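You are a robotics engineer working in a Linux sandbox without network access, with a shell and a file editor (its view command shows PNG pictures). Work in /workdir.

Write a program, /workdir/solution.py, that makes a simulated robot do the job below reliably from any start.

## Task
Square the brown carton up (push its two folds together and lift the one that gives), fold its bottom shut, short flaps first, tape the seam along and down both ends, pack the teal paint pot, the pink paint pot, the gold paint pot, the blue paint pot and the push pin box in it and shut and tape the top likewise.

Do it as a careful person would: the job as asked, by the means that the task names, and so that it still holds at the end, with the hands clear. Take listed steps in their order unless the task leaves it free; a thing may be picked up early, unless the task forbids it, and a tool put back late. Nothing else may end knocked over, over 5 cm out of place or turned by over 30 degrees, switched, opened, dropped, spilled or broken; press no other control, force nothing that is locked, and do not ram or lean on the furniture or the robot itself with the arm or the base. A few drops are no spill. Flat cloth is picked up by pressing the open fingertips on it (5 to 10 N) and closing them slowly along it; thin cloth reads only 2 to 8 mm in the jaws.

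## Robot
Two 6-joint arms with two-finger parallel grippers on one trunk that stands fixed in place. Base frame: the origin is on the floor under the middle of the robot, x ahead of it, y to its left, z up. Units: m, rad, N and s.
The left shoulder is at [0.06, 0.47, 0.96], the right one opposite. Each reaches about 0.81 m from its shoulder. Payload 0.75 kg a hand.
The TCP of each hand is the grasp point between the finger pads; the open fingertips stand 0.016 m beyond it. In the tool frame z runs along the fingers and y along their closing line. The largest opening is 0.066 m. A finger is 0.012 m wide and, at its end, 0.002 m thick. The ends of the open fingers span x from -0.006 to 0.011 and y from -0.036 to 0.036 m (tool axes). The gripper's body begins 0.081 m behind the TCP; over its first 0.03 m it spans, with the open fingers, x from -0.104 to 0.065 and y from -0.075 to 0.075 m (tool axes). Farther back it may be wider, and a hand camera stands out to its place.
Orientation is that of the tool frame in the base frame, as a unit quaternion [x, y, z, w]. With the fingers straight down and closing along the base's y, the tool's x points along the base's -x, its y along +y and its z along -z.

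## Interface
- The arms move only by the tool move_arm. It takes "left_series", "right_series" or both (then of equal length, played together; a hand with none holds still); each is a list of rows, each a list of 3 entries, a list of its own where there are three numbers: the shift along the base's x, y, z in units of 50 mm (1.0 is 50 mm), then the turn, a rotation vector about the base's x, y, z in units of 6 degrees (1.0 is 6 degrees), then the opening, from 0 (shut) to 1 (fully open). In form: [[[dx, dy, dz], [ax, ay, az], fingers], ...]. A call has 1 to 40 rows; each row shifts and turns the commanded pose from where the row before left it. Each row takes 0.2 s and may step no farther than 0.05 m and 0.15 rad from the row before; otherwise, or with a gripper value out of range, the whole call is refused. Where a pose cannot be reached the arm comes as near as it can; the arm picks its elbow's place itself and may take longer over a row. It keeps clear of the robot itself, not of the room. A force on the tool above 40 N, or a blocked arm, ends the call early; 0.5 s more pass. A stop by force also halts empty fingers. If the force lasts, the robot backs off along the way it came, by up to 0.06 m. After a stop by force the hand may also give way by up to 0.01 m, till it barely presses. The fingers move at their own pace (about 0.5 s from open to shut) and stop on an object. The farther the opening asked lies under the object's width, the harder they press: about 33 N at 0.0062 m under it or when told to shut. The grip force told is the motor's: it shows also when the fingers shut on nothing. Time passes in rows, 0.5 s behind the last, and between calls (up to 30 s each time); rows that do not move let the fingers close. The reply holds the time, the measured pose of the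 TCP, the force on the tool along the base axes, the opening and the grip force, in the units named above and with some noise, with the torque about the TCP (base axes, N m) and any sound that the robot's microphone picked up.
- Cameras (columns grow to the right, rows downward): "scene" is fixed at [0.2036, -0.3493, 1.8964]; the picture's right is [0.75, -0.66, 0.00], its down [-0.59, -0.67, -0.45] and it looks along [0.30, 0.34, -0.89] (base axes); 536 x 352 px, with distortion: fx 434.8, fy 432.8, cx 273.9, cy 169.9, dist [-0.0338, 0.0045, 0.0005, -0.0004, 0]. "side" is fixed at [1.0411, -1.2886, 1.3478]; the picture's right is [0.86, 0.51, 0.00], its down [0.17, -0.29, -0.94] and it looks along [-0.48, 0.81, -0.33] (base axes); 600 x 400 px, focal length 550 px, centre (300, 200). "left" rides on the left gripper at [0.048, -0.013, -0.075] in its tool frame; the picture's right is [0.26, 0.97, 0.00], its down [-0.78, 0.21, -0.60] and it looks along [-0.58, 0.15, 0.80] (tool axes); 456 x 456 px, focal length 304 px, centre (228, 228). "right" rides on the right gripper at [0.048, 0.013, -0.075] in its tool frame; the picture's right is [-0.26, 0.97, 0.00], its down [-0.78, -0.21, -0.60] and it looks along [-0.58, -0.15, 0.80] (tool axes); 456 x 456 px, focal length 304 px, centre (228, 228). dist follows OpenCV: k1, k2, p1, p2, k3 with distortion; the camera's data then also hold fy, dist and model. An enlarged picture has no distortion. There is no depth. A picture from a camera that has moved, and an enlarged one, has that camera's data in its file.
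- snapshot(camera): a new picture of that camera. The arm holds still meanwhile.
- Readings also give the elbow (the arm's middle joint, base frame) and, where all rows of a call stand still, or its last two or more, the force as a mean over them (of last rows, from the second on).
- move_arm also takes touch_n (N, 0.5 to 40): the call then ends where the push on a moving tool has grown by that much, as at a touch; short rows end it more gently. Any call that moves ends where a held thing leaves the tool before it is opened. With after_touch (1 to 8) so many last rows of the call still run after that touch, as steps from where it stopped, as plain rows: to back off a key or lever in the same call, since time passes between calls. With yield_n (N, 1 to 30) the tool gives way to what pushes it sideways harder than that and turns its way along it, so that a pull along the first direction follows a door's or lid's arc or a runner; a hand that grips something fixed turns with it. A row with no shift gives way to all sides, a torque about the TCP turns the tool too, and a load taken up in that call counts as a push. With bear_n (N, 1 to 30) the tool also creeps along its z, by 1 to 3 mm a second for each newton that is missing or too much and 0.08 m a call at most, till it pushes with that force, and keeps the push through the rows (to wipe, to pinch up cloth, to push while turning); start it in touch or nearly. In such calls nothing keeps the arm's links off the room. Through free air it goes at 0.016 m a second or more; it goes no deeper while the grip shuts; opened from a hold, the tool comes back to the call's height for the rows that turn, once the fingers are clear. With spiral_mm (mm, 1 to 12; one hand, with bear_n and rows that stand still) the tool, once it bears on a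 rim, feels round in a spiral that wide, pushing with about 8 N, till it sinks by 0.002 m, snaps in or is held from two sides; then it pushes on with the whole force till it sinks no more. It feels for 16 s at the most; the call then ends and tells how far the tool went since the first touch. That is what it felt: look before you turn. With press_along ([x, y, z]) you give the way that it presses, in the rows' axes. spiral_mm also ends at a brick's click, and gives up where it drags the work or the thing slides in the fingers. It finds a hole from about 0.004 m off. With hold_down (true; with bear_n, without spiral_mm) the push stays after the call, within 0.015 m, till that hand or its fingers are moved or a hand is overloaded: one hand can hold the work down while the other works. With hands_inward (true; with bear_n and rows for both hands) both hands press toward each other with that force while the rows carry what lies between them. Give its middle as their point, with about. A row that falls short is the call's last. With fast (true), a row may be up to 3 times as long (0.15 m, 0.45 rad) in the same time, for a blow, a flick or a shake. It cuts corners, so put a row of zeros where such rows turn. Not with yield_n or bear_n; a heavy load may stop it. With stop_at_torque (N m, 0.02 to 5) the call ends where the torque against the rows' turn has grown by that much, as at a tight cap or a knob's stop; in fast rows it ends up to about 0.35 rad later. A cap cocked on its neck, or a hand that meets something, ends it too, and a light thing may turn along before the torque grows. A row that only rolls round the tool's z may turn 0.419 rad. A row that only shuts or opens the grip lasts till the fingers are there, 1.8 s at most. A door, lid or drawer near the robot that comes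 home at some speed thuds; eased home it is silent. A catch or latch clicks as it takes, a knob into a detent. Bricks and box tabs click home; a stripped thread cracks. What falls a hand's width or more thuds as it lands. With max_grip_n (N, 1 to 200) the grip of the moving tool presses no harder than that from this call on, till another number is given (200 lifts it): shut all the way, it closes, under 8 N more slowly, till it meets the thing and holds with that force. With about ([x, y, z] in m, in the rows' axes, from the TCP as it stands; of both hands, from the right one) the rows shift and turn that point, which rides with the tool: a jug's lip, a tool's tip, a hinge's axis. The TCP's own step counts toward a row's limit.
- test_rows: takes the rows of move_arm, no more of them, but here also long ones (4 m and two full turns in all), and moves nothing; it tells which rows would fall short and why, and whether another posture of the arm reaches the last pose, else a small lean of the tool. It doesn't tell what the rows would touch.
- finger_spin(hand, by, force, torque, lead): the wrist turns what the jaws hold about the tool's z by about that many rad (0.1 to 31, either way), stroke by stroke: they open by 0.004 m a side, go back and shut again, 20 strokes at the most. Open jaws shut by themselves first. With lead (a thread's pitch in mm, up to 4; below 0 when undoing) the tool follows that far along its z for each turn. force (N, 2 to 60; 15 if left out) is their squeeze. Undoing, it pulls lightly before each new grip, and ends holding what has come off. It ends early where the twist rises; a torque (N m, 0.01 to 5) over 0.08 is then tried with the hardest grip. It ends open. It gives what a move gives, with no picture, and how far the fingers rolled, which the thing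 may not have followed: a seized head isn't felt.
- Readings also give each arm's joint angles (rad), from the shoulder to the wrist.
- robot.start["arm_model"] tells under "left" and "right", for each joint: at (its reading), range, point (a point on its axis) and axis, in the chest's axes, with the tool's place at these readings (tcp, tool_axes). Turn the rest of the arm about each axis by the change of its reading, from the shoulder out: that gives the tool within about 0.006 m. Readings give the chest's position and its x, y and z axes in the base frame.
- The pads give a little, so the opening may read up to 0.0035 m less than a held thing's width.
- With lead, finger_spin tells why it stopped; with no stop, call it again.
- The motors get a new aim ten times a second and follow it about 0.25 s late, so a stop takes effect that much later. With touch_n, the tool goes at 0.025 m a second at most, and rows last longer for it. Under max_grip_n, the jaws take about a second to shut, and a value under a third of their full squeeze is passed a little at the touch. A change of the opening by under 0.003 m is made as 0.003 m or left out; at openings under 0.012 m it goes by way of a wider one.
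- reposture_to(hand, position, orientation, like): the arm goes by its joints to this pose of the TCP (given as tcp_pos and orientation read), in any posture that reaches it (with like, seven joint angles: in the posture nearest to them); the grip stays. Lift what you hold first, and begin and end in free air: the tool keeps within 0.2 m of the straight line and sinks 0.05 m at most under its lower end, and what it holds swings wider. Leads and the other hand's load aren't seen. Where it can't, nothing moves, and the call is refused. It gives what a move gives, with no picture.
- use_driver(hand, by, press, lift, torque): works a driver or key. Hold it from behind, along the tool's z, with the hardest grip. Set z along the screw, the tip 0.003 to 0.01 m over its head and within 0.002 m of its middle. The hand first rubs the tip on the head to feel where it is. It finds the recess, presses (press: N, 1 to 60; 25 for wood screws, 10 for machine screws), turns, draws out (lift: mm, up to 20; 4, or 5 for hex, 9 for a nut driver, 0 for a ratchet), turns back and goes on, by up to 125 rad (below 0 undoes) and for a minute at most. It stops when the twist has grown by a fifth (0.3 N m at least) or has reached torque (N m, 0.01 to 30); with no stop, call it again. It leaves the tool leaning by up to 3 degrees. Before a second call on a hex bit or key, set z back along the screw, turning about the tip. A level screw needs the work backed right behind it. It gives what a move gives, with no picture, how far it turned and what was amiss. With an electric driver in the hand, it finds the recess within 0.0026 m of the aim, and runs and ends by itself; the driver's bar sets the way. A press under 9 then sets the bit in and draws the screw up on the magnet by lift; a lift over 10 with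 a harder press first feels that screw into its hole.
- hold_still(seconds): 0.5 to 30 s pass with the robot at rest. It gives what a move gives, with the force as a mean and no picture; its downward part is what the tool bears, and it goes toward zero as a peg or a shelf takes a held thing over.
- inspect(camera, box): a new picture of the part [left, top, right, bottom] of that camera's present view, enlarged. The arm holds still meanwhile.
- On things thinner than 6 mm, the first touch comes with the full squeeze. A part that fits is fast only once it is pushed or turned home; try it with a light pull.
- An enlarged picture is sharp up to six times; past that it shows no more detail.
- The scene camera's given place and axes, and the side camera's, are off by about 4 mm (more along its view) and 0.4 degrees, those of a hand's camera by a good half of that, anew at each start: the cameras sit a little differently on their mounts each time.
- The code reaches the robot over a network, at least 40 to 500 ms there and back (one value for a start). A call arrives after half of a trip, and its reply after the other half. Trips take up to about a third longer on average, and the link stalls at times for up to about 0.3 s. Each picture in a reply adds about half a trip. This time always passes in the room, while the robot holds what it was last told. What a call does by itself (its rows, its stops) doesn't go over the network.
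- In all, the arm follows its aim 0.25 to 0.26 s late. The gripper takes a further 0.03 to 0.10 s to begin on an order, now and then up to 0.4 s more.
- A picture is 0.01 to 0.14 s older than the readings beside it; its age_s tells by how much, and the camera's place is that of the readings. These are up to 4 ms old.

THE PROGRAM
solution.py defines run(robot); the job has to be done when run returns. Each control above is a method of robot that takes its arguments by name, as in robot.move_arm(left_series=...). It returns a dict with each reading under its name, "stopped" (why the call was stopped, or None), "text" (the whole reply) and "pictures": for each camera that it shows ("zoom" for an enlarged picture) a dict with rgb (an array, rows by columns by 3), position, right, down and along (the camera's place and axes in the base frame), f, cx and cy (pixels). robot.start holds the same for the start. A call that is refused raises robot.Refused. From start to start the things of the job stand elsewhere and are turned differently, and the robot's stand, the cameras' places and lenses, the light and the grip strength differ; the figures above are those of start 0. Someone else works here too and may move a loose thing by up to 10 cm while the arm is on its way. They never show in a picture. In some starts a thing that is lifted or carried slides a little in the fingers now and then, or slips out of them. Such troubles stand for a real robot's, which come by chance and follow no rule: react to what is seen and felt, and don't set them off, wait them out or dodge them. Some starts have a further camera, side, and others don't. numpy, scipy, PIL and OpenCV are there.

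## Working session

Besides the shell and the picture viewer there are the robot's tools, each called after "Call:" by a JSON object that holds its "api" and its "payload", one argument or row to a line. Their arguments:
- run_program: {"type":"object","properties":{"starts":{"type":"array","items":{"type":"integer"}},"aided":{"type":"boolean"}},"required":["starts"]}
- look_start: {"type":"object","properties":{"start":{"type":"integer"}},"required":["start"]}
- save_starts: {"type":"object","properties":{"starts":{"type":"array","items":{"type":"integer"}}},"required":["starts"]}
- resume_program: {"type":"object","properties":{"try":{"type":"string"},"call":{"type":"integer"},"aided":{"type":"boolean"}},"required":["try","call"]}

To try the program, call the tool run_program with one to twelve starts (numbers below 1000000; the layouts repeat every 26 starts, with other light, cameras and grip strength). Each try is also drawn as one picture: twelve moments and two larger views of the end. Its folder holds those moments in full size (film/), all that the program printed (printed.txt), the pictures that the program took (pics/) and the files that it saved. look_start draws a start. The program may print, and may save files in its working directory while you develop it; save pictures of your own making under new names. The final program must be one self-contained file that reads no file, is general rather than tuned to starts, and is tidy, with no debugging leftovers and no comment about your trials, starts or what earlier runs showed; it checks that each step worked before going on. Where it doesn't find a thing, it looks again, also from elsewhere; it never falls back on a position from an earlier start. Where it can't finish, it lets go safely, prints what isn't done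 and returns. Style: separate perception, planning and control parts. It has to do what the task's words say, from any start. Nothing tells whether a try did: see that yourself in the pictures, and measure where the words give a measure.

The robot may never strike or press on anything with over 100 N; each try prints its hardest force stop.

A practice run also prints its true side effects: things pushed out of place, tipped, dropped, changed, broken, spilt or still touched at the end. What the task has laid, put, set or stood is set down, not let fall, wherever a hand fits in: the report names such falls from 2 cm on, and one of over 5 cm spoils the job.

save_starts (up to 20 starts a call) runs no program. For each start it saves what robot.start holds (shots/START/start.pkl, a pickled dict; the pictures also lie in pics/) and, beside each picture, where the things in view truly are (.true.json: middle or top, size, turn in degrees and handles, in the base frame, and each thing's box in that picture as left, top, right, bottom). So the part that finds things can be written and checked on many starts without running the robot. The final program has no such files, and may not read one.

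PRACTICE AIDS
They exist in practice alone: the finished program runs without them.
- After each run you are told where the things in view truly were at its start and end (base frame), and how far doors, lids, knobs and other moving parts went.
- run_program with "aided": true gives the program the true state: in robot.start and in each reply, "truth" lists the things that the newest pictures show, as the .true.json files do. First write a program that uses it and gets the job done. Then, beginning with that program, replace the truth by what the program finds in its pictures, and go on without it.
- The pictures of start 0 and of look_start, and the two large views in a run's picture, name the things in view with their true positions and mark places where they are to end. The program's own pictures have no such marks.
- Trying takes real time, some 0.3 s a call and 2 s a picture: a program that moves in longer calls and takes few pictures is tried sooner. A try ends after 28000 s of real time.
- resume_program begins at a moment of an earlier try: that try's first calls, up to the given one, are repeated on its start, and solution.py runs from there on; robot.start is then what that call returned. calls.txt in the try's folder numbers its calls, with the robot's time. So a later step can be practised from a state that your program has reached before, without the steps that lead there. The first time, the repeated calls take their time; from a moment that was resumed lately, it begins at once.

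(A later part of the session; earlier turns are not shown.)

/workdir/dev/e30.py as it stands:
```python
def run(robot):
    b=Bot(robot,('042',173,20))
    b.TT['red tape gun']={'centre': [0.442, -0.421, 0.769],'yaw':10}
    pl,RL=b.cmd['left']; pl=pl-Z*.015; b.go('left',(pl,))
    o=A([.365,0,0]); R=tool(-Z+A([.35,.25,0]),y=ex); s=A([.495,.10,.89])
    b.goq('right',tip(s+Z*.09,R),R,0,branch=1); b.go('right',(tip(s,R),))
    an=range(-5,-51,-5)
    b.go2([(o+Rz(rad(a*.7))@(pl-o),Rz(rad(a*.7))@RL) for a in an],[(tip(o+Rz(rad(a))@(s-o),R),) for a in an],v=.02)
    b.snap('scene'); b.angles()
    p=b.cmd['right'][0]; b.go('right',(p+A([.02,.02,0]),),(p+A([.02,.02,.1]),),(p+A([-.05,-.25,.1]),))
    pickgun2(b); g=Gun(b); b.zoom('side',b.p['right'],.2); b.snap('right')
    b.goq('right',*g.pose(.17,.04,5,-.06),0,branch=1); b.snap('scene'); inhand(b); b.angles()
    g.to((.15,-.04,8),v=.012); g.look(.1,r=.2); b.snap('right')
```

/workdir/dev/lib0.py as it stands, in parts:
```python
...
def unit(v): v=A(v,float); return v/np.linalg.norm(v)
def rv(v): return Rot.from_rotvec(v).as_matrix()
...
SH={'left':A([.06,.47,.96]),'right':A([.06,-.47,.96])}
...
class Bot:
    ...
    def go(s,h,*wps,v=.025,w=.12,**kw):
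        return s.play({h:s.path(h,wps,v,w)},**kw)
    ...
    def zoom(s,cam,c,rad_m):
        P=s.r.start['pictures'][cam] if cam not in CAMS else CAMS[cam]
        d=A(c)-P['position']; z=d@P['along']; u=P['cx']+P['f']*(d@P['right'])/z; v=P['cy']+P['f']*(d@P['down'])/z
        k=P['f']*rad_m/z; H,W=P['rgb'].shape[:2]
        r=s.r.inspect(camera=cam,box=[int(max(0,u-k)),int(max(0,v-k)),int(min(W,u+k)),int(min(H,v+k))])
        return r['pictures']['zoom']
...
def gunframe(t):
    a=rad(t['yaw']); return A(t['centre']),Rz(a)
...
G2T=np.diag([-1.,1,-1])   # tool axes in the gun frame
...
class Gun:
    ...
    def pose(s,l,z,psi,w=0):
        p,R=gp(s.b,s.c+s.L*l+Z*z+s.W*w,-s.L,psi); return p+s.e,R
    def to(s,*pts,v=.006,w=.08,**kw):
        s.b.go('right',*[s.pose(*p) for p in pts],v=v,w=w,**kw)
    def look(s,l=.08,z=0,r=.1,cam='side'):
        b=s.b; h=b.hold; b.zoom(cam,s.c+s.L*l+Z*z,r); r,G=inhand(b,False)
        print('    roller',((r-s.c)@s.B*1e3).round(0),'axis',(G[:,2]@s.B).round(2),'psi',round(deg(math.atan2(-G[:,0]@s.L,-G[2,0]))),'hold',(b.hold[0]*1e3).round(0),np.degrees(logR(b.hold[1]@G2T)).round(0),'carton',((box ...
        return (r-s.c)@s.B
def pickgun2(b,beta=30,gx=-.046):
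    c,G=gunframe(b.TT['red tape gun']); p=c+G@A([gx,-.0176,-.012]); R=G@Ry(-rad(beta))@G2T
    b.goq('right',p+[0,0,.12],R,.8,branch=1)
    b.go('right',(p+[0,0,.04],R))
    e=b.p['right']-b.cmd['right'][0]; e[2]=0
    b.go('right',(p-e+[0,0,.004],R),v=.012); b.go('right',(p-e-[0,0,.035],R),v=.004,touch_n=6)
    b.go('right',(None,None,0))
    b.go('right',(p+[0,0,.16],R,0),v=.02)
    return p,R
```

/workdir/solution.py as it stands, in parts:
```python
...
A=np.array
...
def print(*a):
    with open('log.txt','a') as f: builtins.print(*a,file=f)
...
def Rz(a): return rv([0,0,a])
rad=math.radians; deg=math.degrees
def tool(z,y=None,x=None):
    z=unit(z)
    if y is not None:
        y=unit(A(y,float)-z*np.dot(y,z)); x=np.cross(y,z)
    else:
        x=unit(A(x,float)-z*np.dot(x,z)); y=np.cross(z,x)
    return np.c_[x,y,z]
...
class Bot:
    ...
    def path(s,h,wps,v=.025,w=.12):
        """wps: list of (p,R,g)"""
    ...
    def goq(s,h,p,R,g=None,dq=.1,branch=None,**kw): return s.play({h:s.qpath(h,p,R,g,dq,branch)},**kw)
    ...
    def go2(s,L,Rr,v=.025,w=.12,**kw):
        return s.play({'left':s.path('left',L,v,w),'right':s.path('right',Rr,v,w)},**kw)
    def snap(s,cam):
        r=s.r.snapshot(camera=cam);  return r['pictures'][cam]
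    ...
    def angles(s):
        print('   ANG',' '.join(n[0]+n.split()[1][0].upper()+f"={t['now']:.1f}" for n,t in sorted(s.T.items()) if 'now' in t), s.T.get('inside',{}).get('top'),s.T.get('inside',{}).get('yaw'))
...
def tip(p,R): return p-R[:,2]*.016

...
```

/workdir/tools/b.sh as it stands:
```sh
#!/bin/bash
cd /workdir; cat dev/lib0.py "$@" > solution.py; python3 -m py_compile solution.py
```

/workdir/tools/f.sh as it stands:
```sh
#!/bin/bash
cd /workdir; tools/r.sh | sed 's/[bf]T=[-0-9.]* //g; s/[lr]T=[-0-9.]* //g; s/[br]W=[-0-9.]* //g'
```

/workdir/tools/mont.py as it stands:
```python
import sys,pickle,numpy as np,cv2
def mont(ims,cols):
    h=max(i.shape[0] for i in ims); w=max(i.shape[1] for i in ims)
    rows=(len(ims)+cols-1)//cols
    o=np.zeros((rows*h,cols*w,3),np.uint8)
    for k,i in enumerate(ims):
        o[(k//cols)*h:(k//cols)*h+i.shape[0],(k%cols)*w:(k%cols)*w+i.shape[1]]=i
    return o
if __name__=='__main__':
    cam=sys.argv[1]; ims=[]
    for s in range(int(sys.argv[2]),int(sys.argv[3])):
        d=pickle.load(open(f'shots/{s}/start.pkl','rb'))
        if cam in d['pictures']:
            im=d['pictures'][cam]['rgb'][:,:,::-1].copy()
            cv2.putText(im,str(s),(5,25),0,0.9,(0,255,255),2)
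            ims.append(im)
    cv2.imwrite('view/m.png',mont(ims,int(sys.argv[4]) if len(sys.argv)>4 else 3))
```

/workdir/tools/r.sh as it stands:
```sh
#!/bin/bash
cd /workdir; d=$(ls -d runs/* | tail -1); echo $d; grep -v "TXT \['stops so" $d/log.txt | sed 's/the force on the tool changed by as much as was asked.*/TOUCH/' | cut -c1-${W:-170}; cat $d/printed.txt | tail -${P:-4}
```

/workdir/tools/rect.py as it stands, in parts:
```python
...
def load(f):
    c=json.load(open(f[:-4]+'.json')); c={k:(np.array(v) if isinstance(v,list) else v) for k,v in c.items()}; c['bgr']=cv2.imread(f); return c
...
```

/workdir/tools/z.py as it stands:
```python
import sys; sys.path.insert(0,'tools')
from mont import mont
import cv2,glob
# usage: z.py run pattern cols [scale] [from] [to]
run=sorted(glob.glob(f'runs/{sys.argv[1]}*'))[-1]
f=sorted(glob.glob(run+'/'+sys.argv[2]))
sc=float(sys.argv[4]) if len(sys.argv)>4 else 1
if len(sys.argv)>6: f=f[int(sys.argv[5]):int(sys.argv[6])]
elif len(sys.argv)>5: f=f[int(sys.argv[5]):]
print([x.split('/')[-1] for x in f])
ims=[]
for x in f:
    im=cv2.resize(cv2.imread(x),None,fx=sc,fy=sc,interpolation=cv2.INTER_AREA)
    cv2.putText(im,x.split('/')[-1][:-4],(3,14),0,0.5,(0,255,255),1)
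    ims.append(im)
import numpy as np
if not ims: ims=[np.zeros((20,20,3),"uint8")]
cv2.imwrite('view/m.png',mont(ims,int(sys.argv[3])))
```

Call:
{"api": "resume_program", "payload": {
  "try": "042_start20",
  "call": 173,
  "aided": true
}}

```text
start 20: the program crashed; ended at 379 s after 1 calls; force stops 0; side effects: kit carton back bottom is still touched; kit carton front bottom is still touched; picture: runs/055_start20/film.png
truly, at the start (base frame, m): brown carton middle [0.43, 0.025, 0.742], turned -90.0 degrees; teal paint pot middle [0.59, 0.215, 0.76], turned -79.0 degrees; brown carton inside top [0.388, 0.025, 0.818], turned -90.0 degrees; pink paint pot middle [0.57, 0.3, 0.76], turned -76.0 degrees; gold paint pot middle [0.605, -0.285, 0.76], turned -99.0 degrees; blue paint pot middle [0.62, -0.37, 0.76], turned -103.0 degrees; push pin box middle [0.45, 0.28, 0.757], turned -87.0 degrees; brown carton back bottom flap middle [0.344, -0.125, 0.751], turned to 0.0 degrees (shut 90.0, open 0.0); brown carton back wall middle [0.43, -0.125, 0.751], turned to 178.0 degrees (shut 90.0, open 0.0); brown carton front bottom flap middle [0.344, 0.025, 0.742], turned to 0.0 degrees (shut 90.0, open 0.0); brown carton left bottom flap middle [0.348, 0.055, 0.748], turned to 0.0 degrees (shut 90.0, open 0.0); brown carton back top flap middle [0.516, -0.125, 0.751], turned to 0.0 degrees (shut 90.0, open 0.0); brown carton left wall middle [0.43, 0.055, 0.748], turned to 2.0 degrees (shut 90.0, open 0.0); brown carton front top flap middle [0.516, 0.025, 0.742], turned to 0.0 degrees (shut 90.0, open 0.0); brown carton left top flap middle [0.512, 0.055, 0.748], turned to 0.0 degrees (shut 90.0, open 0.0); red tape gun middle [0.442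, -0.421, 0.769], turned 10.0 degrees
truly, at the end (base frame, m): teal paint pot middle [0.59, 0.215, 0.76], turned -79.0 degrees; brown carton inside top [0.417, -0.004, 0.906], turned 0.0 degrees; pink paint pot middle [0.57, 0.3, 0.76], turned -76.0 degrees; gold paint pot middle [0.605, -0.285, 0.76], turned -99.0 degrees; blue paint pot middle [0.62, -0.37, 0.76], turned -103.0 degrees; push pin box middle [0.447, 0.281, 0.757], turned -88.0 degrees; brown carton left bottom flap middle [0.35, -0.004, 0.908], turned to 90.0 degrees (shut 90.0, open 0.0); brown carton back bottom flap middle [0.419, 0.035, 0.912], turned to 90.3 degrees (shut 90.0, open 0.0); brown carton front bottom flap middle [0.418, -0.042, 0.912], turned to 89.8 degrees (shut 90.0, open 0.0); brown carton left wall middle [0.311, -0.004, 0.864], turned to 89.2 degrees (shut 90.0, open 0.0); brown carton back wall middle [0.419, 0.073, 0.864], turned to 90.8 degrees (shut 90.0, open 0.0); brown carton right bottom flap middle [0.487, -0.003, 0.908], turned to 90.0 degrees (shut 90.0, open 0.0); brown carton left top flap middle [0.311, -0.004, 0.781], turned to -0.6 degrees (shut 90.0, open 0.0); brown carton right wall middle [0.525, -0.003, 0.864], turned to 89.2 degrees (shut 90.0, open 0.0); brown carton back top flap middle [0.419, 0.077, 0.777], turned to -5.3 degrees (shut 90.0, open 0.0); red tape gun middle [0.442, -0.421, 0.769], turned 10.0 degrees
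truly, parts that move: brown carton back bottom flap turns from 90 (shut) to 0 (open) degrees: 0 at the start, 0 to 90.3 on the way, 90.3 at the end; brown carton back wall turns from 90 (shut) to 0 (open) degrees: 178 at the start, 90.8 to 178 on the way, 90.8 at the end; brown carton front bottom flap turns from 90 (shut) to 0 (open) degrees: 0 at the start, 0 to 90.3 on the way, 89.8 at the end; brown carton left bottom flap turns from 90 (shut) to 0 (open) degrees: 0 at the start, 0 to 90 on the way, 90 at the end; brown carton back top flap turns from 90 (shut) to 0 (open) degrees: 0 at the start, -5.3 to 0 on the way, -5.3 at the end; brown carton left wall turns from 90 (shut) to 0 (open) degrees: 2 at the start, 2 to 89.2 on the way, 89.2 at the end; brown carton front top flap turns from 90 (shut) to 0 (open) degrees: 0 at the start, 0 to 0 on the way, 0 at the end; brown carton left top flap turns from 90 (shut) to 0 (open) degrees: 0 at the start, -0.6 to 0 on the way, -0.6 at the end
Traceback (most recent call last):
  File "solution.py", line 262, in run
    b.goq('right',tip(s+Z*.09,R),R,0,branch=1); b.go('right',(tip(s,R),))
    ~~~~~^^^^^^^^^^^^^^^^^^^^^^^^^^^^^^^^^^^^^
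  File "solution.py", line 137, in goq
    def goq(s,h,p,R,g=None,dq=.1,branch=None,**kw): return s.play({h:s.qpath(h,p,R,g,dq,branch)},**kw)
                                                                     ~~~~~~~^^^^^^^^^^^^^^^^^^^
  File "solution.py", line 128, in qpath
    q1=min(sol,key=lambda q:np.abs(q-q0).sum())
ValueError: min() iterable argument is empty
```

```bash
cd /workdir && W=220 P=1 tools/f.sh; python3 tools/z.py 055 'pics/*.png' 4 .75
```

```text
runs/055_start20
#174 l p 360 -3 933 e 10 -13 44 | -1 -3 -0 F 0 -6 30 w 65.9
ValueError: min() iterable argument is empty
['231_scene.png']
```

View /workdir/view/m.png

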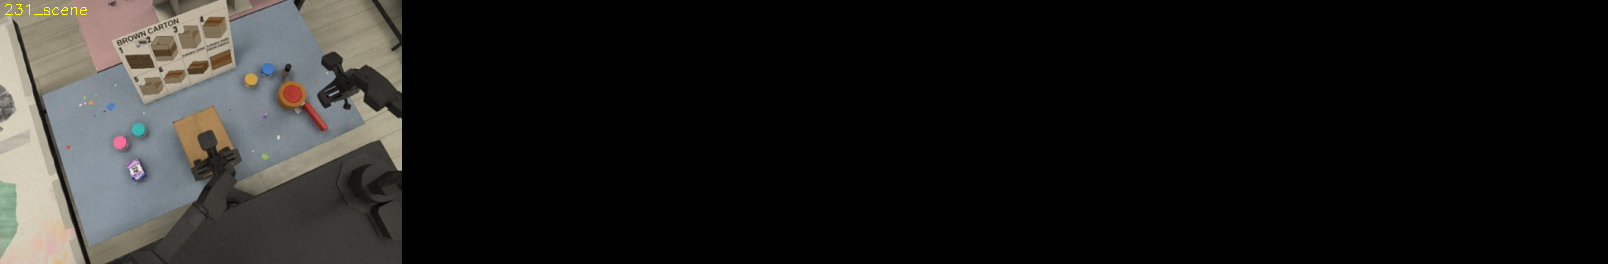

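```bash
cd /workdir && cat > tools/dry.py <<'E'
"""dry run of an experiment: a fake robot that follows its commands exactly"""
import sys,os,pickle,glob,re,runpy,numpy as np
from scipy.spatial.transform import Rotation as Rot
os.makedirs('/tmp/dry',exist_ok=True); src=open('/workdir/solution.py').read(); os.chdir('/tmp/dry')
if os.path.exists('log.txt'): os.remove('log.txt')
G=runpy.run_path('/workdir/solution.py')
m=re.findall(r"Bot\(robot,\('(\d+)',(\d+),(\d+)\)",src)
st=pickle.load(open('/workdir/shots/%s/start.pkl'%(m[-1][2] if m else 20),'rb'))
import json
truth={t['name']:t for t in json.load(open('/workdir/shots/%s/pics/000_scene.true.json'%(m[-1][2] if m else 20)))['things']}
state=dict(st)
if m:
    for x in pickle.load(open(glob.glob(f'/workdir/runs/{m[-1][0]}*/calls.pkl')[0],'rb')):
        if x[3]<=int(m[-1][1]):
            state.update(x[1]); cmd=x[0]; truth.update({t['name']:t for t in x[1].get('truth',[])})
    for h in cmd: state[h+'_tcp_pos']=cmd[h][0]; state[h+'_orientation']=Rot.from_matrix(cmd[h][1]).as_quat()
state.update(truth=list(truth.values()),stopped=None,text='')
for k in [k for k in state if 'out of reach' in k]: del state[k]
state['pictures']={**st['pictures'],'zoom':st['pictures']['scene']}
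class Fake:
    start=dict(state)
    def move_arm(s,**kw):
        for h in ('left','right'):
            for i,(d,a,g) in enumerate(kw.get(h+'_series',[])):
                assert np.linalg.norm(d)<=1.0001 and np.linalg.norm(a)*np.pi/30<=.1501,'row too long'
                state[h+'_tcp_pos']=np.array(state[h+'_tcp_pos'])+np.array(d)*.05
                R=Rot.from_rotvec(np.array(a)*np.pi/30)*Rot.from_quat(state[h+'_orientation']); state[h+'_orientation']=R.as_quat()
                q0=G['canon'](h,state[h+'_joint angles'])
                q=min(G['ik'](h,state[h+'_tcp_pos'],R.as_matrix()),key=lambda q:np.abs(q-q0).sum())
                if np.abs(q-q0).max()>.7 and i: print('JUMP',h,i,q0.round(2),q.round(2))
                state[h+'_joint angles']=G['uncanon'](h,q); state[h+'_width']=g*.066
        return dict(state)
    def __getattr__(s,n): return lambda **kw: dict(state)
g=G['run'].__globals__
def inhand(b,say=True):
    T=g['G2T']; b.hold=(np.array([-.05,-.0176,-.008]),g['Ry'](-np.radians(g['BETA']))@T); Gm=b.R['right']@b.hold[1].T
    return b.p['right']+Gm@(g['ROLLER']-b.hold[0]),Gm
g['inhand']=inhand
if len(sys.argv)>1: g['box']=lambda b,top=.914,v=[float(x) for x in sys.argv[1:]]:(np.array([v[0],v[1],top]),g['Rz'](np.radians(v[2]))[:,0],g['Rz'](np.radians(v[2]))[:,1])
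G['run'](Fake()); print('dry ok')
E
python3 - <<'E'
s=open('dev/e30.py').read()
a=s.index("    pl,RL"); c=s.index("    b.snap('scene'); b.angles()")
s=s[:a]+"""    pl,RL=b.cmd['left']; pl=pl-Z*.008
    o=A([.40,0,0]); R=tool(-Z+A([.3,.45,0]),y=ex); s=A([.50,-.035,.914]); d=A([0,-.025,0])
    b.goq('right',tip(s+Z*.05,R),R,0,branch=1); b.go2([(pl,)],[(tip(s-Z*.025,R),)],v=.01); s=s-Z*.025
    an=range(-5,-46,-5)
    b.go2([(o+Rz(rad(a))@(pl-o)-d*a/45,Rz(rad(a*.8))@RL) for a in an],[(tip(o+Rz(rad(a))@(s-o),R)-d*a/45,) for a in an],v=.02)
"""+s[c:]
s=s.replace("(p+A([.02,.02,0]),),(p+A([.02,.02,.1]),),(p+A([-.05,-.25,.1]),)","(p+A([0,0,.1]),),(p+A([-.05,-.15,.1]),)")
open('dev/e30.py','w').write(s)
E
tools/b.sh dev/e30.py; python3 tools/dry.py .41 -.04 -35 2>&1 | tail -5
```

```text
Traceback (most recent call last):
  File "/workdir/tools/dry.py", line 14, in <module>
    if x[3]<=int(m[-1][1]):
       ~^^^
IndexError: tuple index out of range
```

```bash
cd /workdir && sed -i 's/if x\[3\]<=int/if len(x)<4 or x[3]<=int/' tools/dry.py; python3 tools/dry.py .41 -.04 -35 2>&1 | tail -5
```

```text
JUMP right 3 [ 0.03  0.11  2.51  1.62  0.07 -1.75] [ 0.03  0.19  2.52  2.45  0.12 -2.58]
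JUMP right 6 [ 0.03  0.44  2.5   2.91  0.33 -3.05] [ 0.03  0.46  2.5  -0.22 -0.35  0.08]
JUMP right 4 [ 0.03  0.18  2.52 -0.77 -0.11  0.64] [ 0.03  0.1   2.51 -1.67 -0.07  1.54]
JUMP right 5 [ 0.03  0.1   2.51 -1.67 -0.07  1.54] [ 0.03  0.03  2.5  -2.46 -0.12  2.34]
dry ok
```

```bash
cd /workdir && python3 - <<'E'
import json,glob,numpy as np
for s in list(range(15))+[26,27,28]:
    T={}
    for k in (s,s+26) if s<6 else (s,):
      for f in glob.glob(f'shots/{k}/pics/*.true.json'):
        for t in json.load(open(f))['things']: T.setdefault(t['name'],t)
    def g(n,y=True):
        t=T.get(n)
        return '   --   ' if not t else f"{t['centre'][0]*1e3:.0f},{t['centre'][1]*1e3:.0f}"+(f",{t['yaw']:.0f}" if y else '')
    t=T.get('red tape gun'); az=None
    if t:
        a=np.radians(t['yaw']); p=np.array(t['centre'][:2])+np.array([[np.cos(a),-np.sin(a)],[np.sin(a),np.cos(a)]])@[-.046,-.0176]; d=p-[.06,-.47]; az=f'r{np.hypot(*d):.2f} d{t["yaw"]-np.degrees(np.arctan2(d[1],d[0])):.0f}'
    print(s,'C',g('brown carton'),'G',g('red tape gun'),az,'t',g('teal paint pot',0),'p',g('pink paint pot',0),'g',g('gold paint pot',0),'b',g('blue paint pot',0),'X',g('push pin box'),'L',g('carton leaflet'))
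E
```

```text
0 C 417,4,-87 G 432,-408,11 r0.33 d5 t 517,235 p 573,396 g 695,-201 b 707,-291 X 477,344,-54 L 788,76,-88
1 C 448,84,-84 G 577,-414,3 r0.47 d-1 t 639,237 p 718,363 g 565,-280 b 672,-277 X 477,373,-91 L    --   
2 C 451,98,-80 G    --    None t 704,212 p 598,367 g 680,-130 b 653,-289 X 525,275,-87 L    --   
3 C 438,123,-117 G    --    None t 613,225 p 617,343 g 480,-281 b 655,-269 X 441,373,-86 L    --   
4 C 463,92,-93 G    --    None t 590,215 p 610,322 g 499,-312 b 743,-344 X 463,290,-90 L    --   
5 C 475,10,-105 G 551,-427,3 r0.45 d0 t 556,215 p 674,346 g 657,-217 b 700,-296 X 381,287,-58 L    --   
6 C 481,-9,-92 G 499,-398,0 r0.40 d-8 t 594,271 p 601,401 g 676,-211 b 732,-319 X 409,262,-84 L 801,55,-90
7 C 363,58,-65 G    --    None t 653,152 p 523,237 g 421,-302 b 449,-403 X 353,250,-105 L    --   
8 C 332,63,-77 G 381,-377,8 r0.29 d-6 t 480,229 p 498,382 g 692,-212 b 683,-313 X 267,233,-80 L 724,112,-93
9 C 424,-8,-77 G    --    None t 545,219 p 543,321 g 512,-285 b 664,-300 X 404,224,-107 L    --   
10 C    --    G    --    None t 546,214 p 649,245 g 518,-315 b 670,-340 X 367,255,-108 L    --   
11 C 475,103,-114 G    --    None t 639,226 p 696,321 g 643,-222 b 589,-300 X 500,282,-117 L    --   
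12 C 426,7,-86 G 438,-404,7 r0.34 d-0 t 507,253 p 592,364 g 694,-236 b 654,-324 X 383,262,-58 L    --   
13 C 392,43,-73 G    --    None t 644,103 p 609,233 g 463,-327 b 576,-433 X 421,256,-63 L    --   
14 C 430,25,-90 G    --    None t 590,215 p 570,300 g 605,-285 b 620,-370 X 450,280,-87 L    --   
26 C 417,4,-87 G 432,-408,11 r0.33 d5 t 517,235 p 573,396 g 695,-201 b 707,-291 X 477,344,-54 L    --   
27 C 448,84,-84 G 577,-414,3 r0.47 d-1 t 639,237 p 718,363 g 565,-280 b 672,-277 X 477,373,-91 L    --   
28 C    --    G    --    None t 704,212 p 598,367 g 680,-130 b 653,-289 X 525,275,-87 L    --   
```

View /workdir/view/layouts.png

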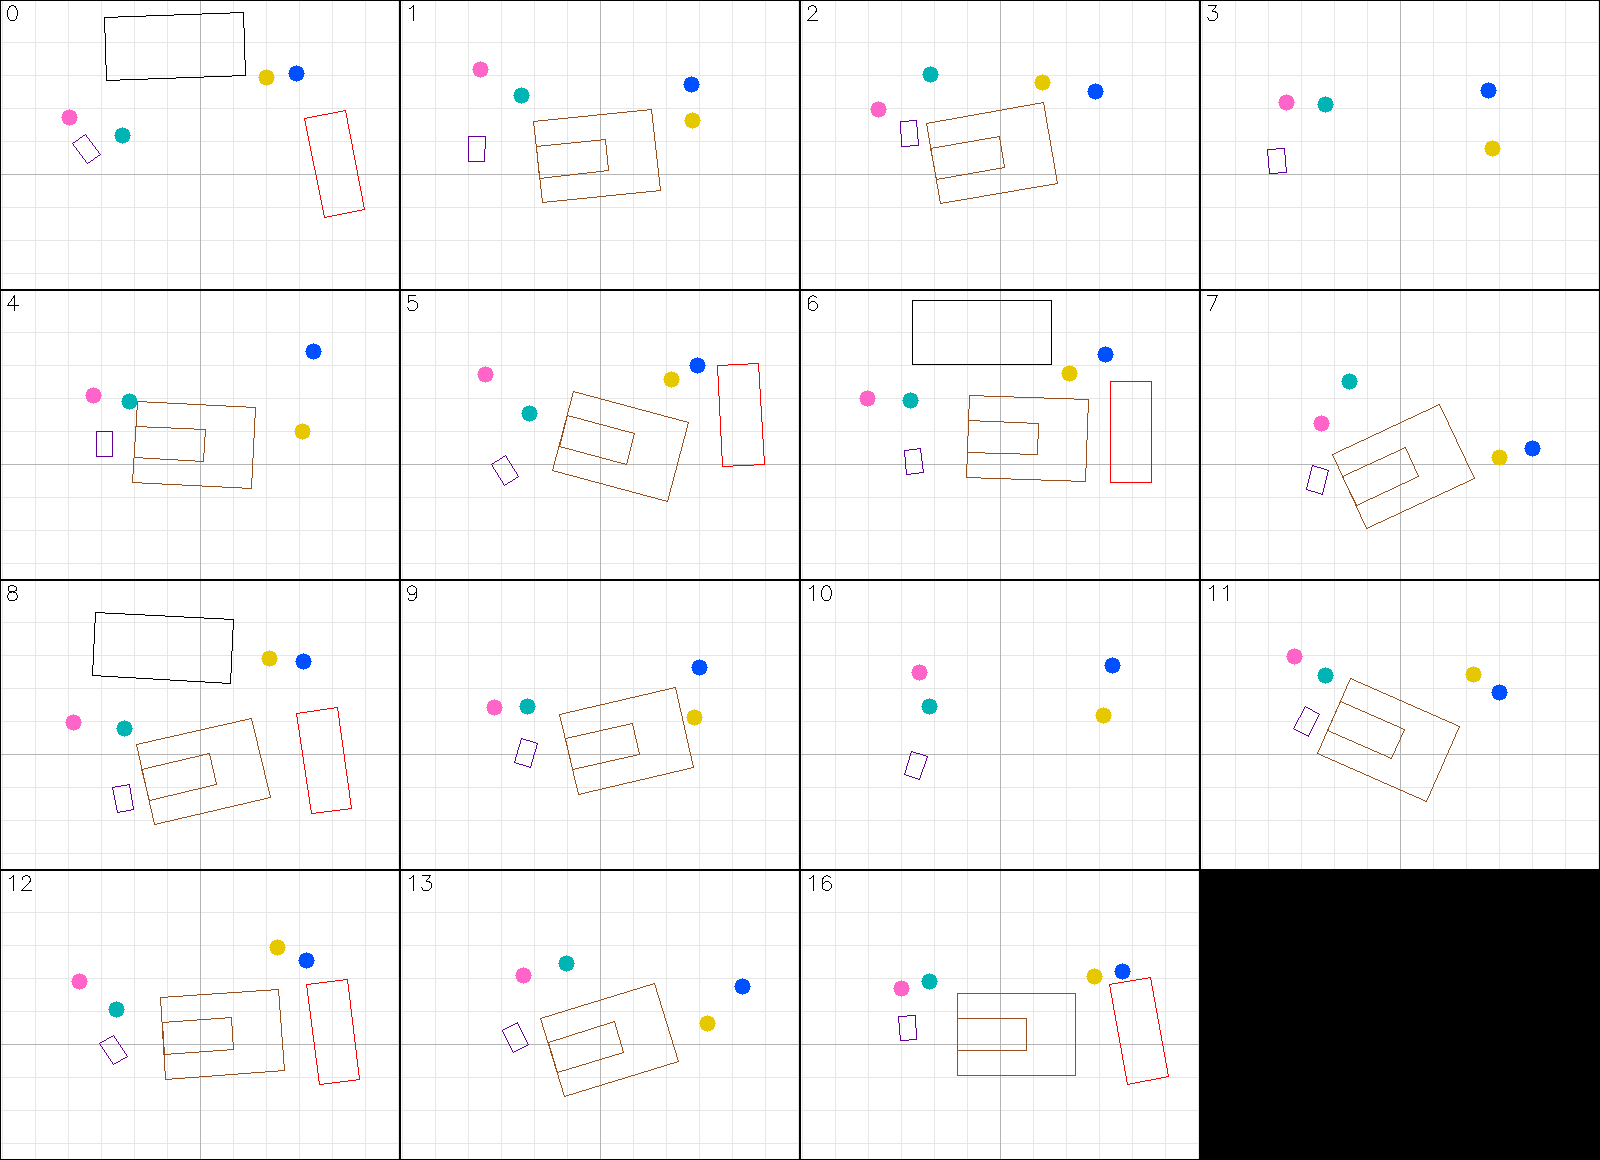

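```bash
cd /workdir && python3 - <<'E'
s=open('dev/lib0.py').read()
a=s.index("def pickgun2")
s=s[:a]+'''def inplane(h,p,beta,y):
    u=A(p)-SH[h]; u[2]=0; return tool(-Z*np.cos(rad(beta))+unit(u)*np.sin(rad(beta)),y=y)
def pickgun2(b,beta=30,gx=-.046):
    c,G=gunframe(b.TT['red tape gun']); p=c+G@A([gx,-.0176,-.012]); R=inplane('right',p,beta,G[:,1])
    b.goq('right',p+[0,0,.19],R,.8,branch=1); print(b.q['right'])
    b.go('right',(p+[0,0,.04],R)); print(b.q['right'])
    e=b.p['right']-b.cmd['right'][0]; e[2]=0; p=p-e; R=inplane('right',p,beta,G[:,1])
    b.go('right',(p+[0,0,.004],R),v=.012); b.go('right',(p-[0,0,.035],R),v=.004,touch_n=6); print(b.q['right'])
    b.go('right',(None,None,0))
    b.go('right',(p+[0,0,.02],R,0),(p+[0,0,.22],R,0),v=.02); print(b.q['right'])
    return p,R
'''
open('dev/lib0.py','w').write(s)
E
tools/b.sh dev/e30.py; python3 tools/dry.py .41 -.04 -35 2>&1 | tail -5
```

```text
dry ok
```

Call:
{"api": "resume_program", "payload": {
  "try": "042_start20",
  "call": 173,
  "aided": true
}}

```text
start 20: the program crashed; ended at 399 s after 7 calls; force stops 0; side effects: kit carton back bottom is still touched; kit carton front bottom is still touched; picture: runs/056_start20/film.png
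truly, at the start (base frame, m): brown carton middle [0.43, 0.025, 0.742], turned -90.0 degrees; teal paint pot middle [0.59, 0.215, 0.76], turned -79.0 degrees; brown carton inside top [0.388, 0.025, 0.818], turned -90.0 degrees; pink paint pot middle [0.57, 0.3, 0.76], turned -76.0 degrees; gold paint pot middle [0.605, -0.285, 0.76], turned -99.0 degrees; blue paint pot middle [0.62, -0.37, 0.76], turned -103.0 degrees; push pin box middle [0.45, 0.28, 0.757], turned -87.0 degrees; brown carton back bottom flap middle [0.344, -0.125, 0.751], turned to 0.0 degrees (shut 90.0, open 0.0); brown carton back wall middle [0.43, -0.125, 0.751], turned to 178.0 degrees (shut 90.0, open 0.0); brown carton front bottom flap middle [0.344, 0.025, 0.742], turned to 0.0 degrees (shut 90.0, open 0.0); brown carton left bottom flap middle [0.348, 0.055, 0.748], turned to 0.0 degrees (shut 90.0, open 0.0); brown carton back top flap middle [0.516, -0.125, 0.751], turned to 0.0 degrees (shut 90.0, open 0.0); brown carton left wall middle [0.43, 0.055, 0.748], turned to 2.0 degrees (shut 90.0, open 0.0); brown carton front top flap middle [0.516, 0.025, 0.742], turned to 0.0 degrees (shut 90.0, open 0.0); brown carton left top flap middle [0.512, 0.055, 0.748], turned to 0.0 degrees (shut 90.0, open 0.0); red tape gun middle [0.442, -0.421, 0.769], turned 10.0 degrees
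truly, at the end (base frame, m): teal paint pot middle [0.59, 0.215, 0.76], turned -79.0 degrees; brown carton inside top [0.425, -0.03, 0.906], turned -22.0 degrees; pink paint pot middle [0.57, 0.3, 0.76], turned -76.0 degrees; gold paint pot middle [0.605, -0.285, 0.76], turned -99.0 degrees; blue paint pot middle [0.62, -0.37, 0.76], turned -103.0 degrees; push pin box middle [0.447, 0.281, 0.757], turned -88.0 degrees; brown carton left bottom flap middle [0.363, -0.006, 0.908], turned to 90.0 degrees (shut 90.0, open 0.0); brown carton back bottom flap middle [0.443, 0.005, 0.912], turned to 90.3 degrees (shut 90.0, open 0.0); brown carton front bottom flap middle [0.411, -0.066, 0.912], turned to 90.3 degrees (shut 90.0, open 0.0); brown carton left wall middle [0.328, 0.009, 0.864], turned to 88.2 degrees (shut 90.0, open 0.0); red tape gun middle [0.442, -0.421, 0.769], turned 10.0 degrees; brown carton back wall middle [0.457, 0.04, 0.864], turned to 91.8 degrees (shut 90.0, open 0.0); brown carton right bottom flap middle [0.491, -0.055, 0.908], turned to 90.0 degrees (shut 90.0, open 0.0); brown carton left top flap middle [0.327, 0.009, 0.781], turned to -0.6 degrees (shut 90.0, open 0.0); brown carton back top flap middle [0.457, 0.04, 0.778], turned to 0.3 degrees (shut 90.0, open 0.0); brown carton right wall middle [0.526, -0.07, 0.864], turned to 88.2 degrees (shut 90.0, open 0.0)
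truly, parts that move: brown carton back bottom flap turns from 90 (shut) to 0 (open) degrees: 0 at the start, 0 to 90.3 on the way, 90.3 at the end; brown carton back wall turns from 90 (shut) to 0 (open) degrees: 178 at the start, 90.8 to 178 on the way, 91.8 at the end; brown carton front bottom flap turns from 90 (shut) to 0 (open) degrees: 0 at the start, 0 to 90.3 on the way, 90.3 at the end; brown carton left bottom flap turns from 90 (shut) to 0 (open) degrees: 0 at the start, 0 to 90 on the way, 90 at the end; brown carton back top flap turns from 90 (shut) to 0 (open) degrees: 0 at the start, -9.7 to 0.3 on the way, 0.3 at the end; brown carton left wall turns from 90 (shut) to 0 (open) degrees: 2 at the start, 2 to 89.2 on the way, 88.2 at the end; brown carton front top flap turns from 90 (shut) to 0 (open) degrees: 0 at the start, 0 to 0 on the way, 0 at the end; brown carton left top flap turns from 90 (shut) to 0 (open) degrees: 0 at the start, -0.6 to 0 on the way, -0.6 at the end
Traceback (most recent call last):
  File "solution.py", line 269, in run
    pickgun2(b); g=Gun(b); b.zoom('side',b.p['right'],.2); b.snap('right')
    ~~~~~~~~^^^
  File "solution.py", line 253, in pickgun2
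    b.go('right',(p+[0,0,.04],R)); print(b.q['right'])
    ~~~~^^^^^^^^^^^^^^^^^^^^^^^^^
  File "solution.py", line 147, in go
    return s.play({h:s.path(h,wps,v,w)},**kw)
           ~~~~~~^^^^^^^^^^^^^^^^^^^^^^^^^^^^
  File "solution.py", line 119, in play
    if r['stopped'] and 'touch_n' not in kw: raise RuntimeError('stopped')
                                             ^^^^^^^^^^^^^^^^^^^^^^^^^^^^^
RuntimeError: stopped
```

```bash
cd /workdir && W=220 P=1 tools/f.sh; python3 tools/z.py 056 'pics/*.png' 4 .75 1
```

```text
runs/056_start20
   q [ 0.09 -0.05  2.01 -0.    1.19  0.09] -> [0.74 0.6  1.03 0.13 1.03 2.33]
#174 r p 495 -46 979 e -1 -4 1 | -3 2 0 F -9 -10 -3 w 0.0
#175 l p 361 1 932 e 11 -9 37 | -1 -3 -0 F -1 -1 26 w 65.5
#175 r p 499 -41 929 e 3 1 26 | -1 1 -0 F -2 -2 15 w 0.0
#176 l p 355 -14 931 e -17 -31 36 | -2 -3 -3 F -7 -6 22 w 65.2
#176 r p 453 -123 928 e 11 4 25 | 0 -1 -0 F 10 8 11 w 0.0
   ANG bB=90.3 fB=90.3 lB=90.0 lW=88.3 rB=90.0 [0.413, -0.039, 0.905] -21.0
#178 r p 394 -276 1008 e 2 1 5 | -2 2 0 F 6 3 1 w 0.0
   q [ 0.39 -0.15  2.01  0.35  0.89  1.85] -> [ 0.07 -0.27  2.34 -0.    0.54 -0.09]
#179 r p 400 -444 955 e 1 2 8 | -1 -0 -1 F 6 2 0 w 52.6
[ 0.091 -0.281  2.327 -0.049  0.569 -0.026]
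#180 r p 402 -446 832 e 2 0 35 | -1 -1 -0 F 0 1 2 w 52.6
   STOPPED SHORT ["row 6 (row 6: the arm can't take that pose from this posture; short by 0.021 m and 0.0 rad)"]
RuntimeError: stopped
['235_scene.png']
```

View /workdir/view/m.png

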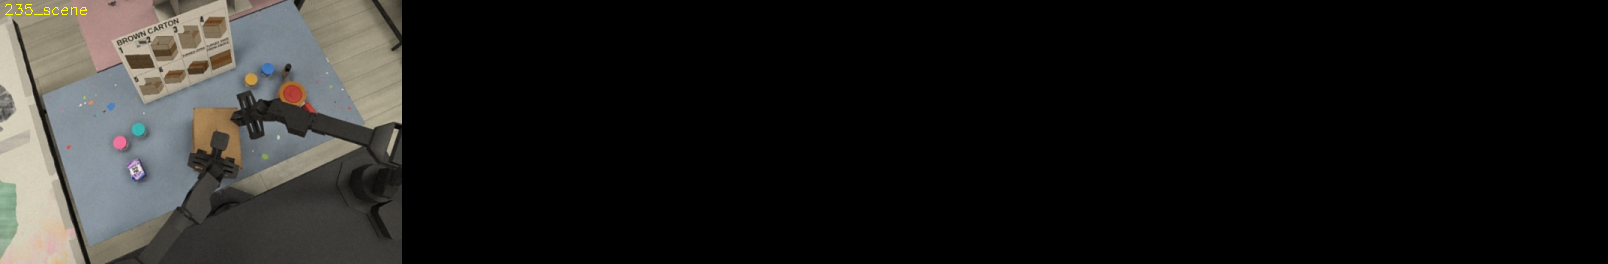

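```bash
cd /workdir && cat >> dev/lib0.py <<'E'
def pickgun3(b,beta=35,gx=-.046):
    c,G=gunframe(b.TT['red tape gun']); p=c+G@A([gx,-.0176,-.014]); R=G@G2T
    b.goq('right',p+[0,0,.12],R,.8,branch=1)
    b.go('right',(p+[0,0,.04],R))
    e=b.p['right']-b.cmd['right'][0]; e[2]=0; p=p-e
    b.go('right',(p+[0,0,.004],R),v=.012); b.go('right',(p-[0,0,.035],R),v=.004,touch_n=6)
    b.go('right',(None,None,0),max_grip_n=10); p=b.cmd['right'][0]
    nose=p+G@A([.19,0,-.016])
    b.go('right',*[(nose+rv(G[:,1]*rad(a))@(p-nose)+Z*.012,R) for a in np.linspace(0,beta,8)],v=.012)
    b.snap('side'); inhand(b)
    b.go('right',(None,None,0),(None,None,0),(None,None,0),max_grip_n=200)
    b.go('right',(b.cmd['right'][0]+Z*.1,),v=.012)
    b.snap('side'); inhand(b)
E
cat > dev/e30.py <<'E'
def run(robot):
    b=Bot(robot,('056',176,20))
    b.TT['red tape gun']={'centre': [0.442, -0.421, 0.769],'yaw':10}
    pl,RL=b.cmd['left']; pr,R=b.cmd['right']; o=A([.40,-.03,0])
    an=range(-4,-21,-4)
    b.go2([(o+Rz(rad(a))@(pl-o),Rz(rad(a*.8))@RL) for a in an],[(o+Rz(rad(a))@(pr-o),) for a in an],v=.02)
    p=b.cmd['right'][0]; b.go('right',(p+A([0,0,.1]),),(p+A([-.0,-.15,.1]),))
    b.snap('scene'); b.angles()
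    pickgun3(b); g=Gun(b); b.zoom('side',b.p['right'],.2); b.snap('right')
    b.goq('right',*g.pose(.17,.04,5,-.06),0,branch=1); b.snap('scene'); inhand(b); b.angles()
    g.to((.15,-.04,8),v=.012); g.look(.1,r=.2); b.snap('right')
E
tools/b.sh dev/e30.py; python3 tools/dry.py .41 -.04 -35 2>&1 | tail -5
```

```text
dry ok
```

Call:
{"api": "resume_program", "payload": {
  "try": "056_start20",
  "call": 176,
  "aided": true
}}

```text
start 20: the program ran to its end; ended at 426 s after 21 calls; force stops 0; side effects: kit carton back bottom is still touched; kit carton front bottom is still touched; kit gun is still touched; picture: runs/057_start20/film.png
truly, at the start (base frame, m): brown carton middle [0.43, 0.025, 0.742], turned -90.0 degrees; teal paint pot middle [0.59, 0.215, 0.76], turned -79.0 degrees; brown carton inside top [0.388, 0.025, 0.818], turned -90.0 degrees; pink paint pot middle [0.57, 0.3, 0.76], turned -76.0 degrees; gold paint pot middle [0.605, -0.285, 0.76], turned -99.0 degrees; blue paint pot middle [0.62, -0.37, 0.76], turned -103.0 degrees; push pin box middle [0.45, 0.28, 0.757], turned -87.0 degrees; brown carton back bottom flap middle [0.344, -0.125, 0.751], turned to 0.0 degrees (shut 90.0, open 0.0); brown carton back wall middle [0.43, -0.125, 0.751], turned to 178.0 degrees (shut 90.0, open 0.0); brown carton front bottom flap middle [0.344, 0.025, 0.742], turned to 0.0 degrees (shut 90.0, open 0.0); brown carton left bottom flap middle [0.348, 0.055, 0.748], turned to 0.0 degrees (shut 90.0, open 0.0); brown carton back top flap middle [0.516, -0.125, 0.751], turned to 0.0 degrees (shut 90.0, open 0.0); brown carton left wall middle [0.43, 0.055, 0.748], turned to 2.0 degrees (shut 90.0, open 0.0); brown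 carton front top flap middle [0.516, 0.025, 0.742], turned to 0.0 degrees (shut 90.0, open 0.0); brown carton left top flap middle [0.512, 0.055, 0.748], turned to 0.0 degrees (shut 90.0, open 0.0); red tape gun middle [0.442, -0.421, 0.769], turned 10.0 degrees
truly, at the end (base frame, m): brown carton middle [0.393, -0.103, 0.864], turned -33.0 degrees; teal paint pot middle [0.59, 0.215, 0.76], turned -79.0 degrees; brown carton inside top [0.435, -0.039, 0.906], turned -33.0 degrees; pink paint pot middle [0.57, 0.3, 0.76], turned -76.0 degrees; gold paint pot middle [0.605, -0.285, 0.76], turned -99.0 degrees; blue paint pot middle [0.62, -0.37, 0.76], turned -103.0 degrees; push pin box middle [0.447, 0.281, 0.757], turned -88.0 degrees; brown carton left bottom flap middle [0.38, -0.004, 0.908], turned to 89.5 degrees (shut 90.0, open 0.0); brown carton back bottom flap middle [0.462, -0.01, 0.918], turned to 80.4 degrees (shut 90.0, open 0.0); red tape gun middle [0.62, -0.162, 0.987], turned 169.0 degrees; brown carton front bottom flap middle [0.414, -0.072, 0.916], turned to 83.5 degrees (shut 90.0, open 0.0); brown carton left wall middle [0.349, 0.018, 0.864], turned to 87.4 degrees (shut 90.0, open 0.0); brown carton back wall middle [0.483, 0.021, 0.864], turned to 92.6 degrees (shut 90.0, open 0.0); brown carton right bottom flap middle [0.496, -0.078, 0.909], turned to 89.5 degrees (shut 90.0, open 0.0); brown carton left top flap middle [0.349, 0.018, 0.782], turned to -0.6 degrees (shut 90.0, open 0.0); brown carton back top flap middle [0.482, 0.02, 0.778], turned to 3.2 degrees (shut 90.0, open 0.0)
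truly, parts that move: brown carton back bottom flap turns from 90 (shut) to 0 (open) degrees: 0 at the start, 0 to 90.3 on the way, 80.4 at the end; brown carton back wall turns from 90 (shut) to 0 (open) degrees: 178 at the start, 90.8 to 178 on the way, 92.6 at the end; brown carton front bottom flap turns from 90 (shut) to 0 (open) degrees: 0 at the start, 0 to 90.3 on the way, 83.5 at the end; brown carton left bottom flap turns from 90 (shut) to 0 (open) degrees: 0 at the start, 0 to 90 on the way, 89.5 at the end; brown carton back top flap turns from 90 (shut) to 0 (open) degrees: 0 at the start, -9.7 to 6.5 on the way, 3.2 at the end; brown carton left wall turns from 90 (shut) to 0 (open) degrees: 2 at the start, 2 to 89.2 on the way, 87.4 at the end; brown carton front top flap turns from 90 (shut) to 0 (open) degrees: 0 at the start, 0 to 0 on the way, 0 at the end; brown carton left top flap turns from 90 (shut) to 0 (open) degrees: 0 at the start, -0.6 to 0 on the way, -0.6 at the end
```

```bash
cd /workdir && W=220 P=1 tools/f.sh; python3 tools/z.py 057 'pics/*.png' 4 .75 1
```

```text
runs/057_start20
#177 l p 373 -9 932 e -16 -32 36 | -3 -3 -2 F -6 -5 22 w 65.0
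#177 r p 428 -141 930 e 22 -6 27 | 0 -1 -2 F 11 4 12 w 0.0
#178 r p 408 -284 1008 e 2 2 4 | -2 3 0 F 7 3 1 w 0.0
   ANG bB=90.3 fB=90.3 lB=90.0 lW=87.4 rB=90.0 [0.436, -0.036, 0.906] -33.0
   q [ 0.35 -0.12  1.98  0.37  0.9   1.8 ] -> [ 0.07  0.13  2.07  0.    0.95 -0.1 ]
#180 r p 400 -444 888 e 0 2 13 | -1 -1 -0 F 2 -0 3 w 52.6
#181 r p 399 -445 809 e -1 1 14 | -1 -1 0 F 1 1 2 w 52.6
#182 r p 400 -446 772 e -1 1 13 | -1 -1 0 F 1 0 2 w 52.6
#183 r p 400 -446 757 e -1 1 37 | -1 -1 0 F 1 -0 4 w 52.6
   STOPPED stopped in row 6 (right hand): TOUCH
#184 r p 400 -446 757 e 0 -0 0 | 0 -0 -0 F 0 -1 -0 w 21.9
#185 r p 436 -442 862 e -6 -3 -13 | 0 2 -0 F -0 -1 -8 w 19.9
   inhand [-49.2 -18.7 -14.1] [  2.4 -31.8  -1.3] roller [ 605.7 -441.2  768.3] axis [0.542 0.136 0.829] gx [ 0.81  0.16 -0.56]
#187 r p 438 -442 864 e -4 -3 -11 | -0 2 -0 F 4 -1 -6 w 19.8
#188 r p 440 -441 958 e -2 -2 -17 | -0 2 -0 F 1 -0 -9 w 19.8
   inhand [-48.8 -16.1 -14.7] [  8.3 -30.8  -2.1] roller [ 613.  -443.2  870.4] axis [0.51  0.233 0.828] gx [ 0.82  0.14 -0.55]
   inhand [-49.6 -15.9 -15.3] [  8.5 -30.8  -2.1] roller [ 614.1 -443.5  870.6] axis [0.51  0.237 0.827] gx [ 0.82  0.14 -0.55]
   q [ 0.08  0.11  1.71  0.    1.31 -0.09] -> [0.32 0.32 1.18 0.68 0.83 2.4 ]
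#193 r p 603 -199 1122 e 6 -2 -20 | -2 3 0 F -12 -5 -8 w 19.8
   inhand [-54.1 -13.  -11.7] [  4.5 -29.9  -4.1] roller [ 546.4 -193.9  930.1] axis [-0.582 -0.808  0.089] gx [-0.1  -0.04 -0.99]
   ANG bB=80.8 fB=83.7 lB=89.5 lW=87.4 rB=89.5 [0.435, -0.039, 0.906] -33.0
#195 r p 625 -149 1042 e 4 -3 -21 | -2 3 0 F -13 -5 -6 w 19.8
    roller [148. -13. -58.] axis [ 0.02 -1.    0.07] psi 10 hold [-54. -11. -11.] [  5. -29.  -4.] carton [0. 0.] -33.0
['244_side.png', '248_side.png', '249_scene.png', '250_zoom.png', '251_right.png', '253_scene.png', '255_zoom.png', '256_right.png']
```

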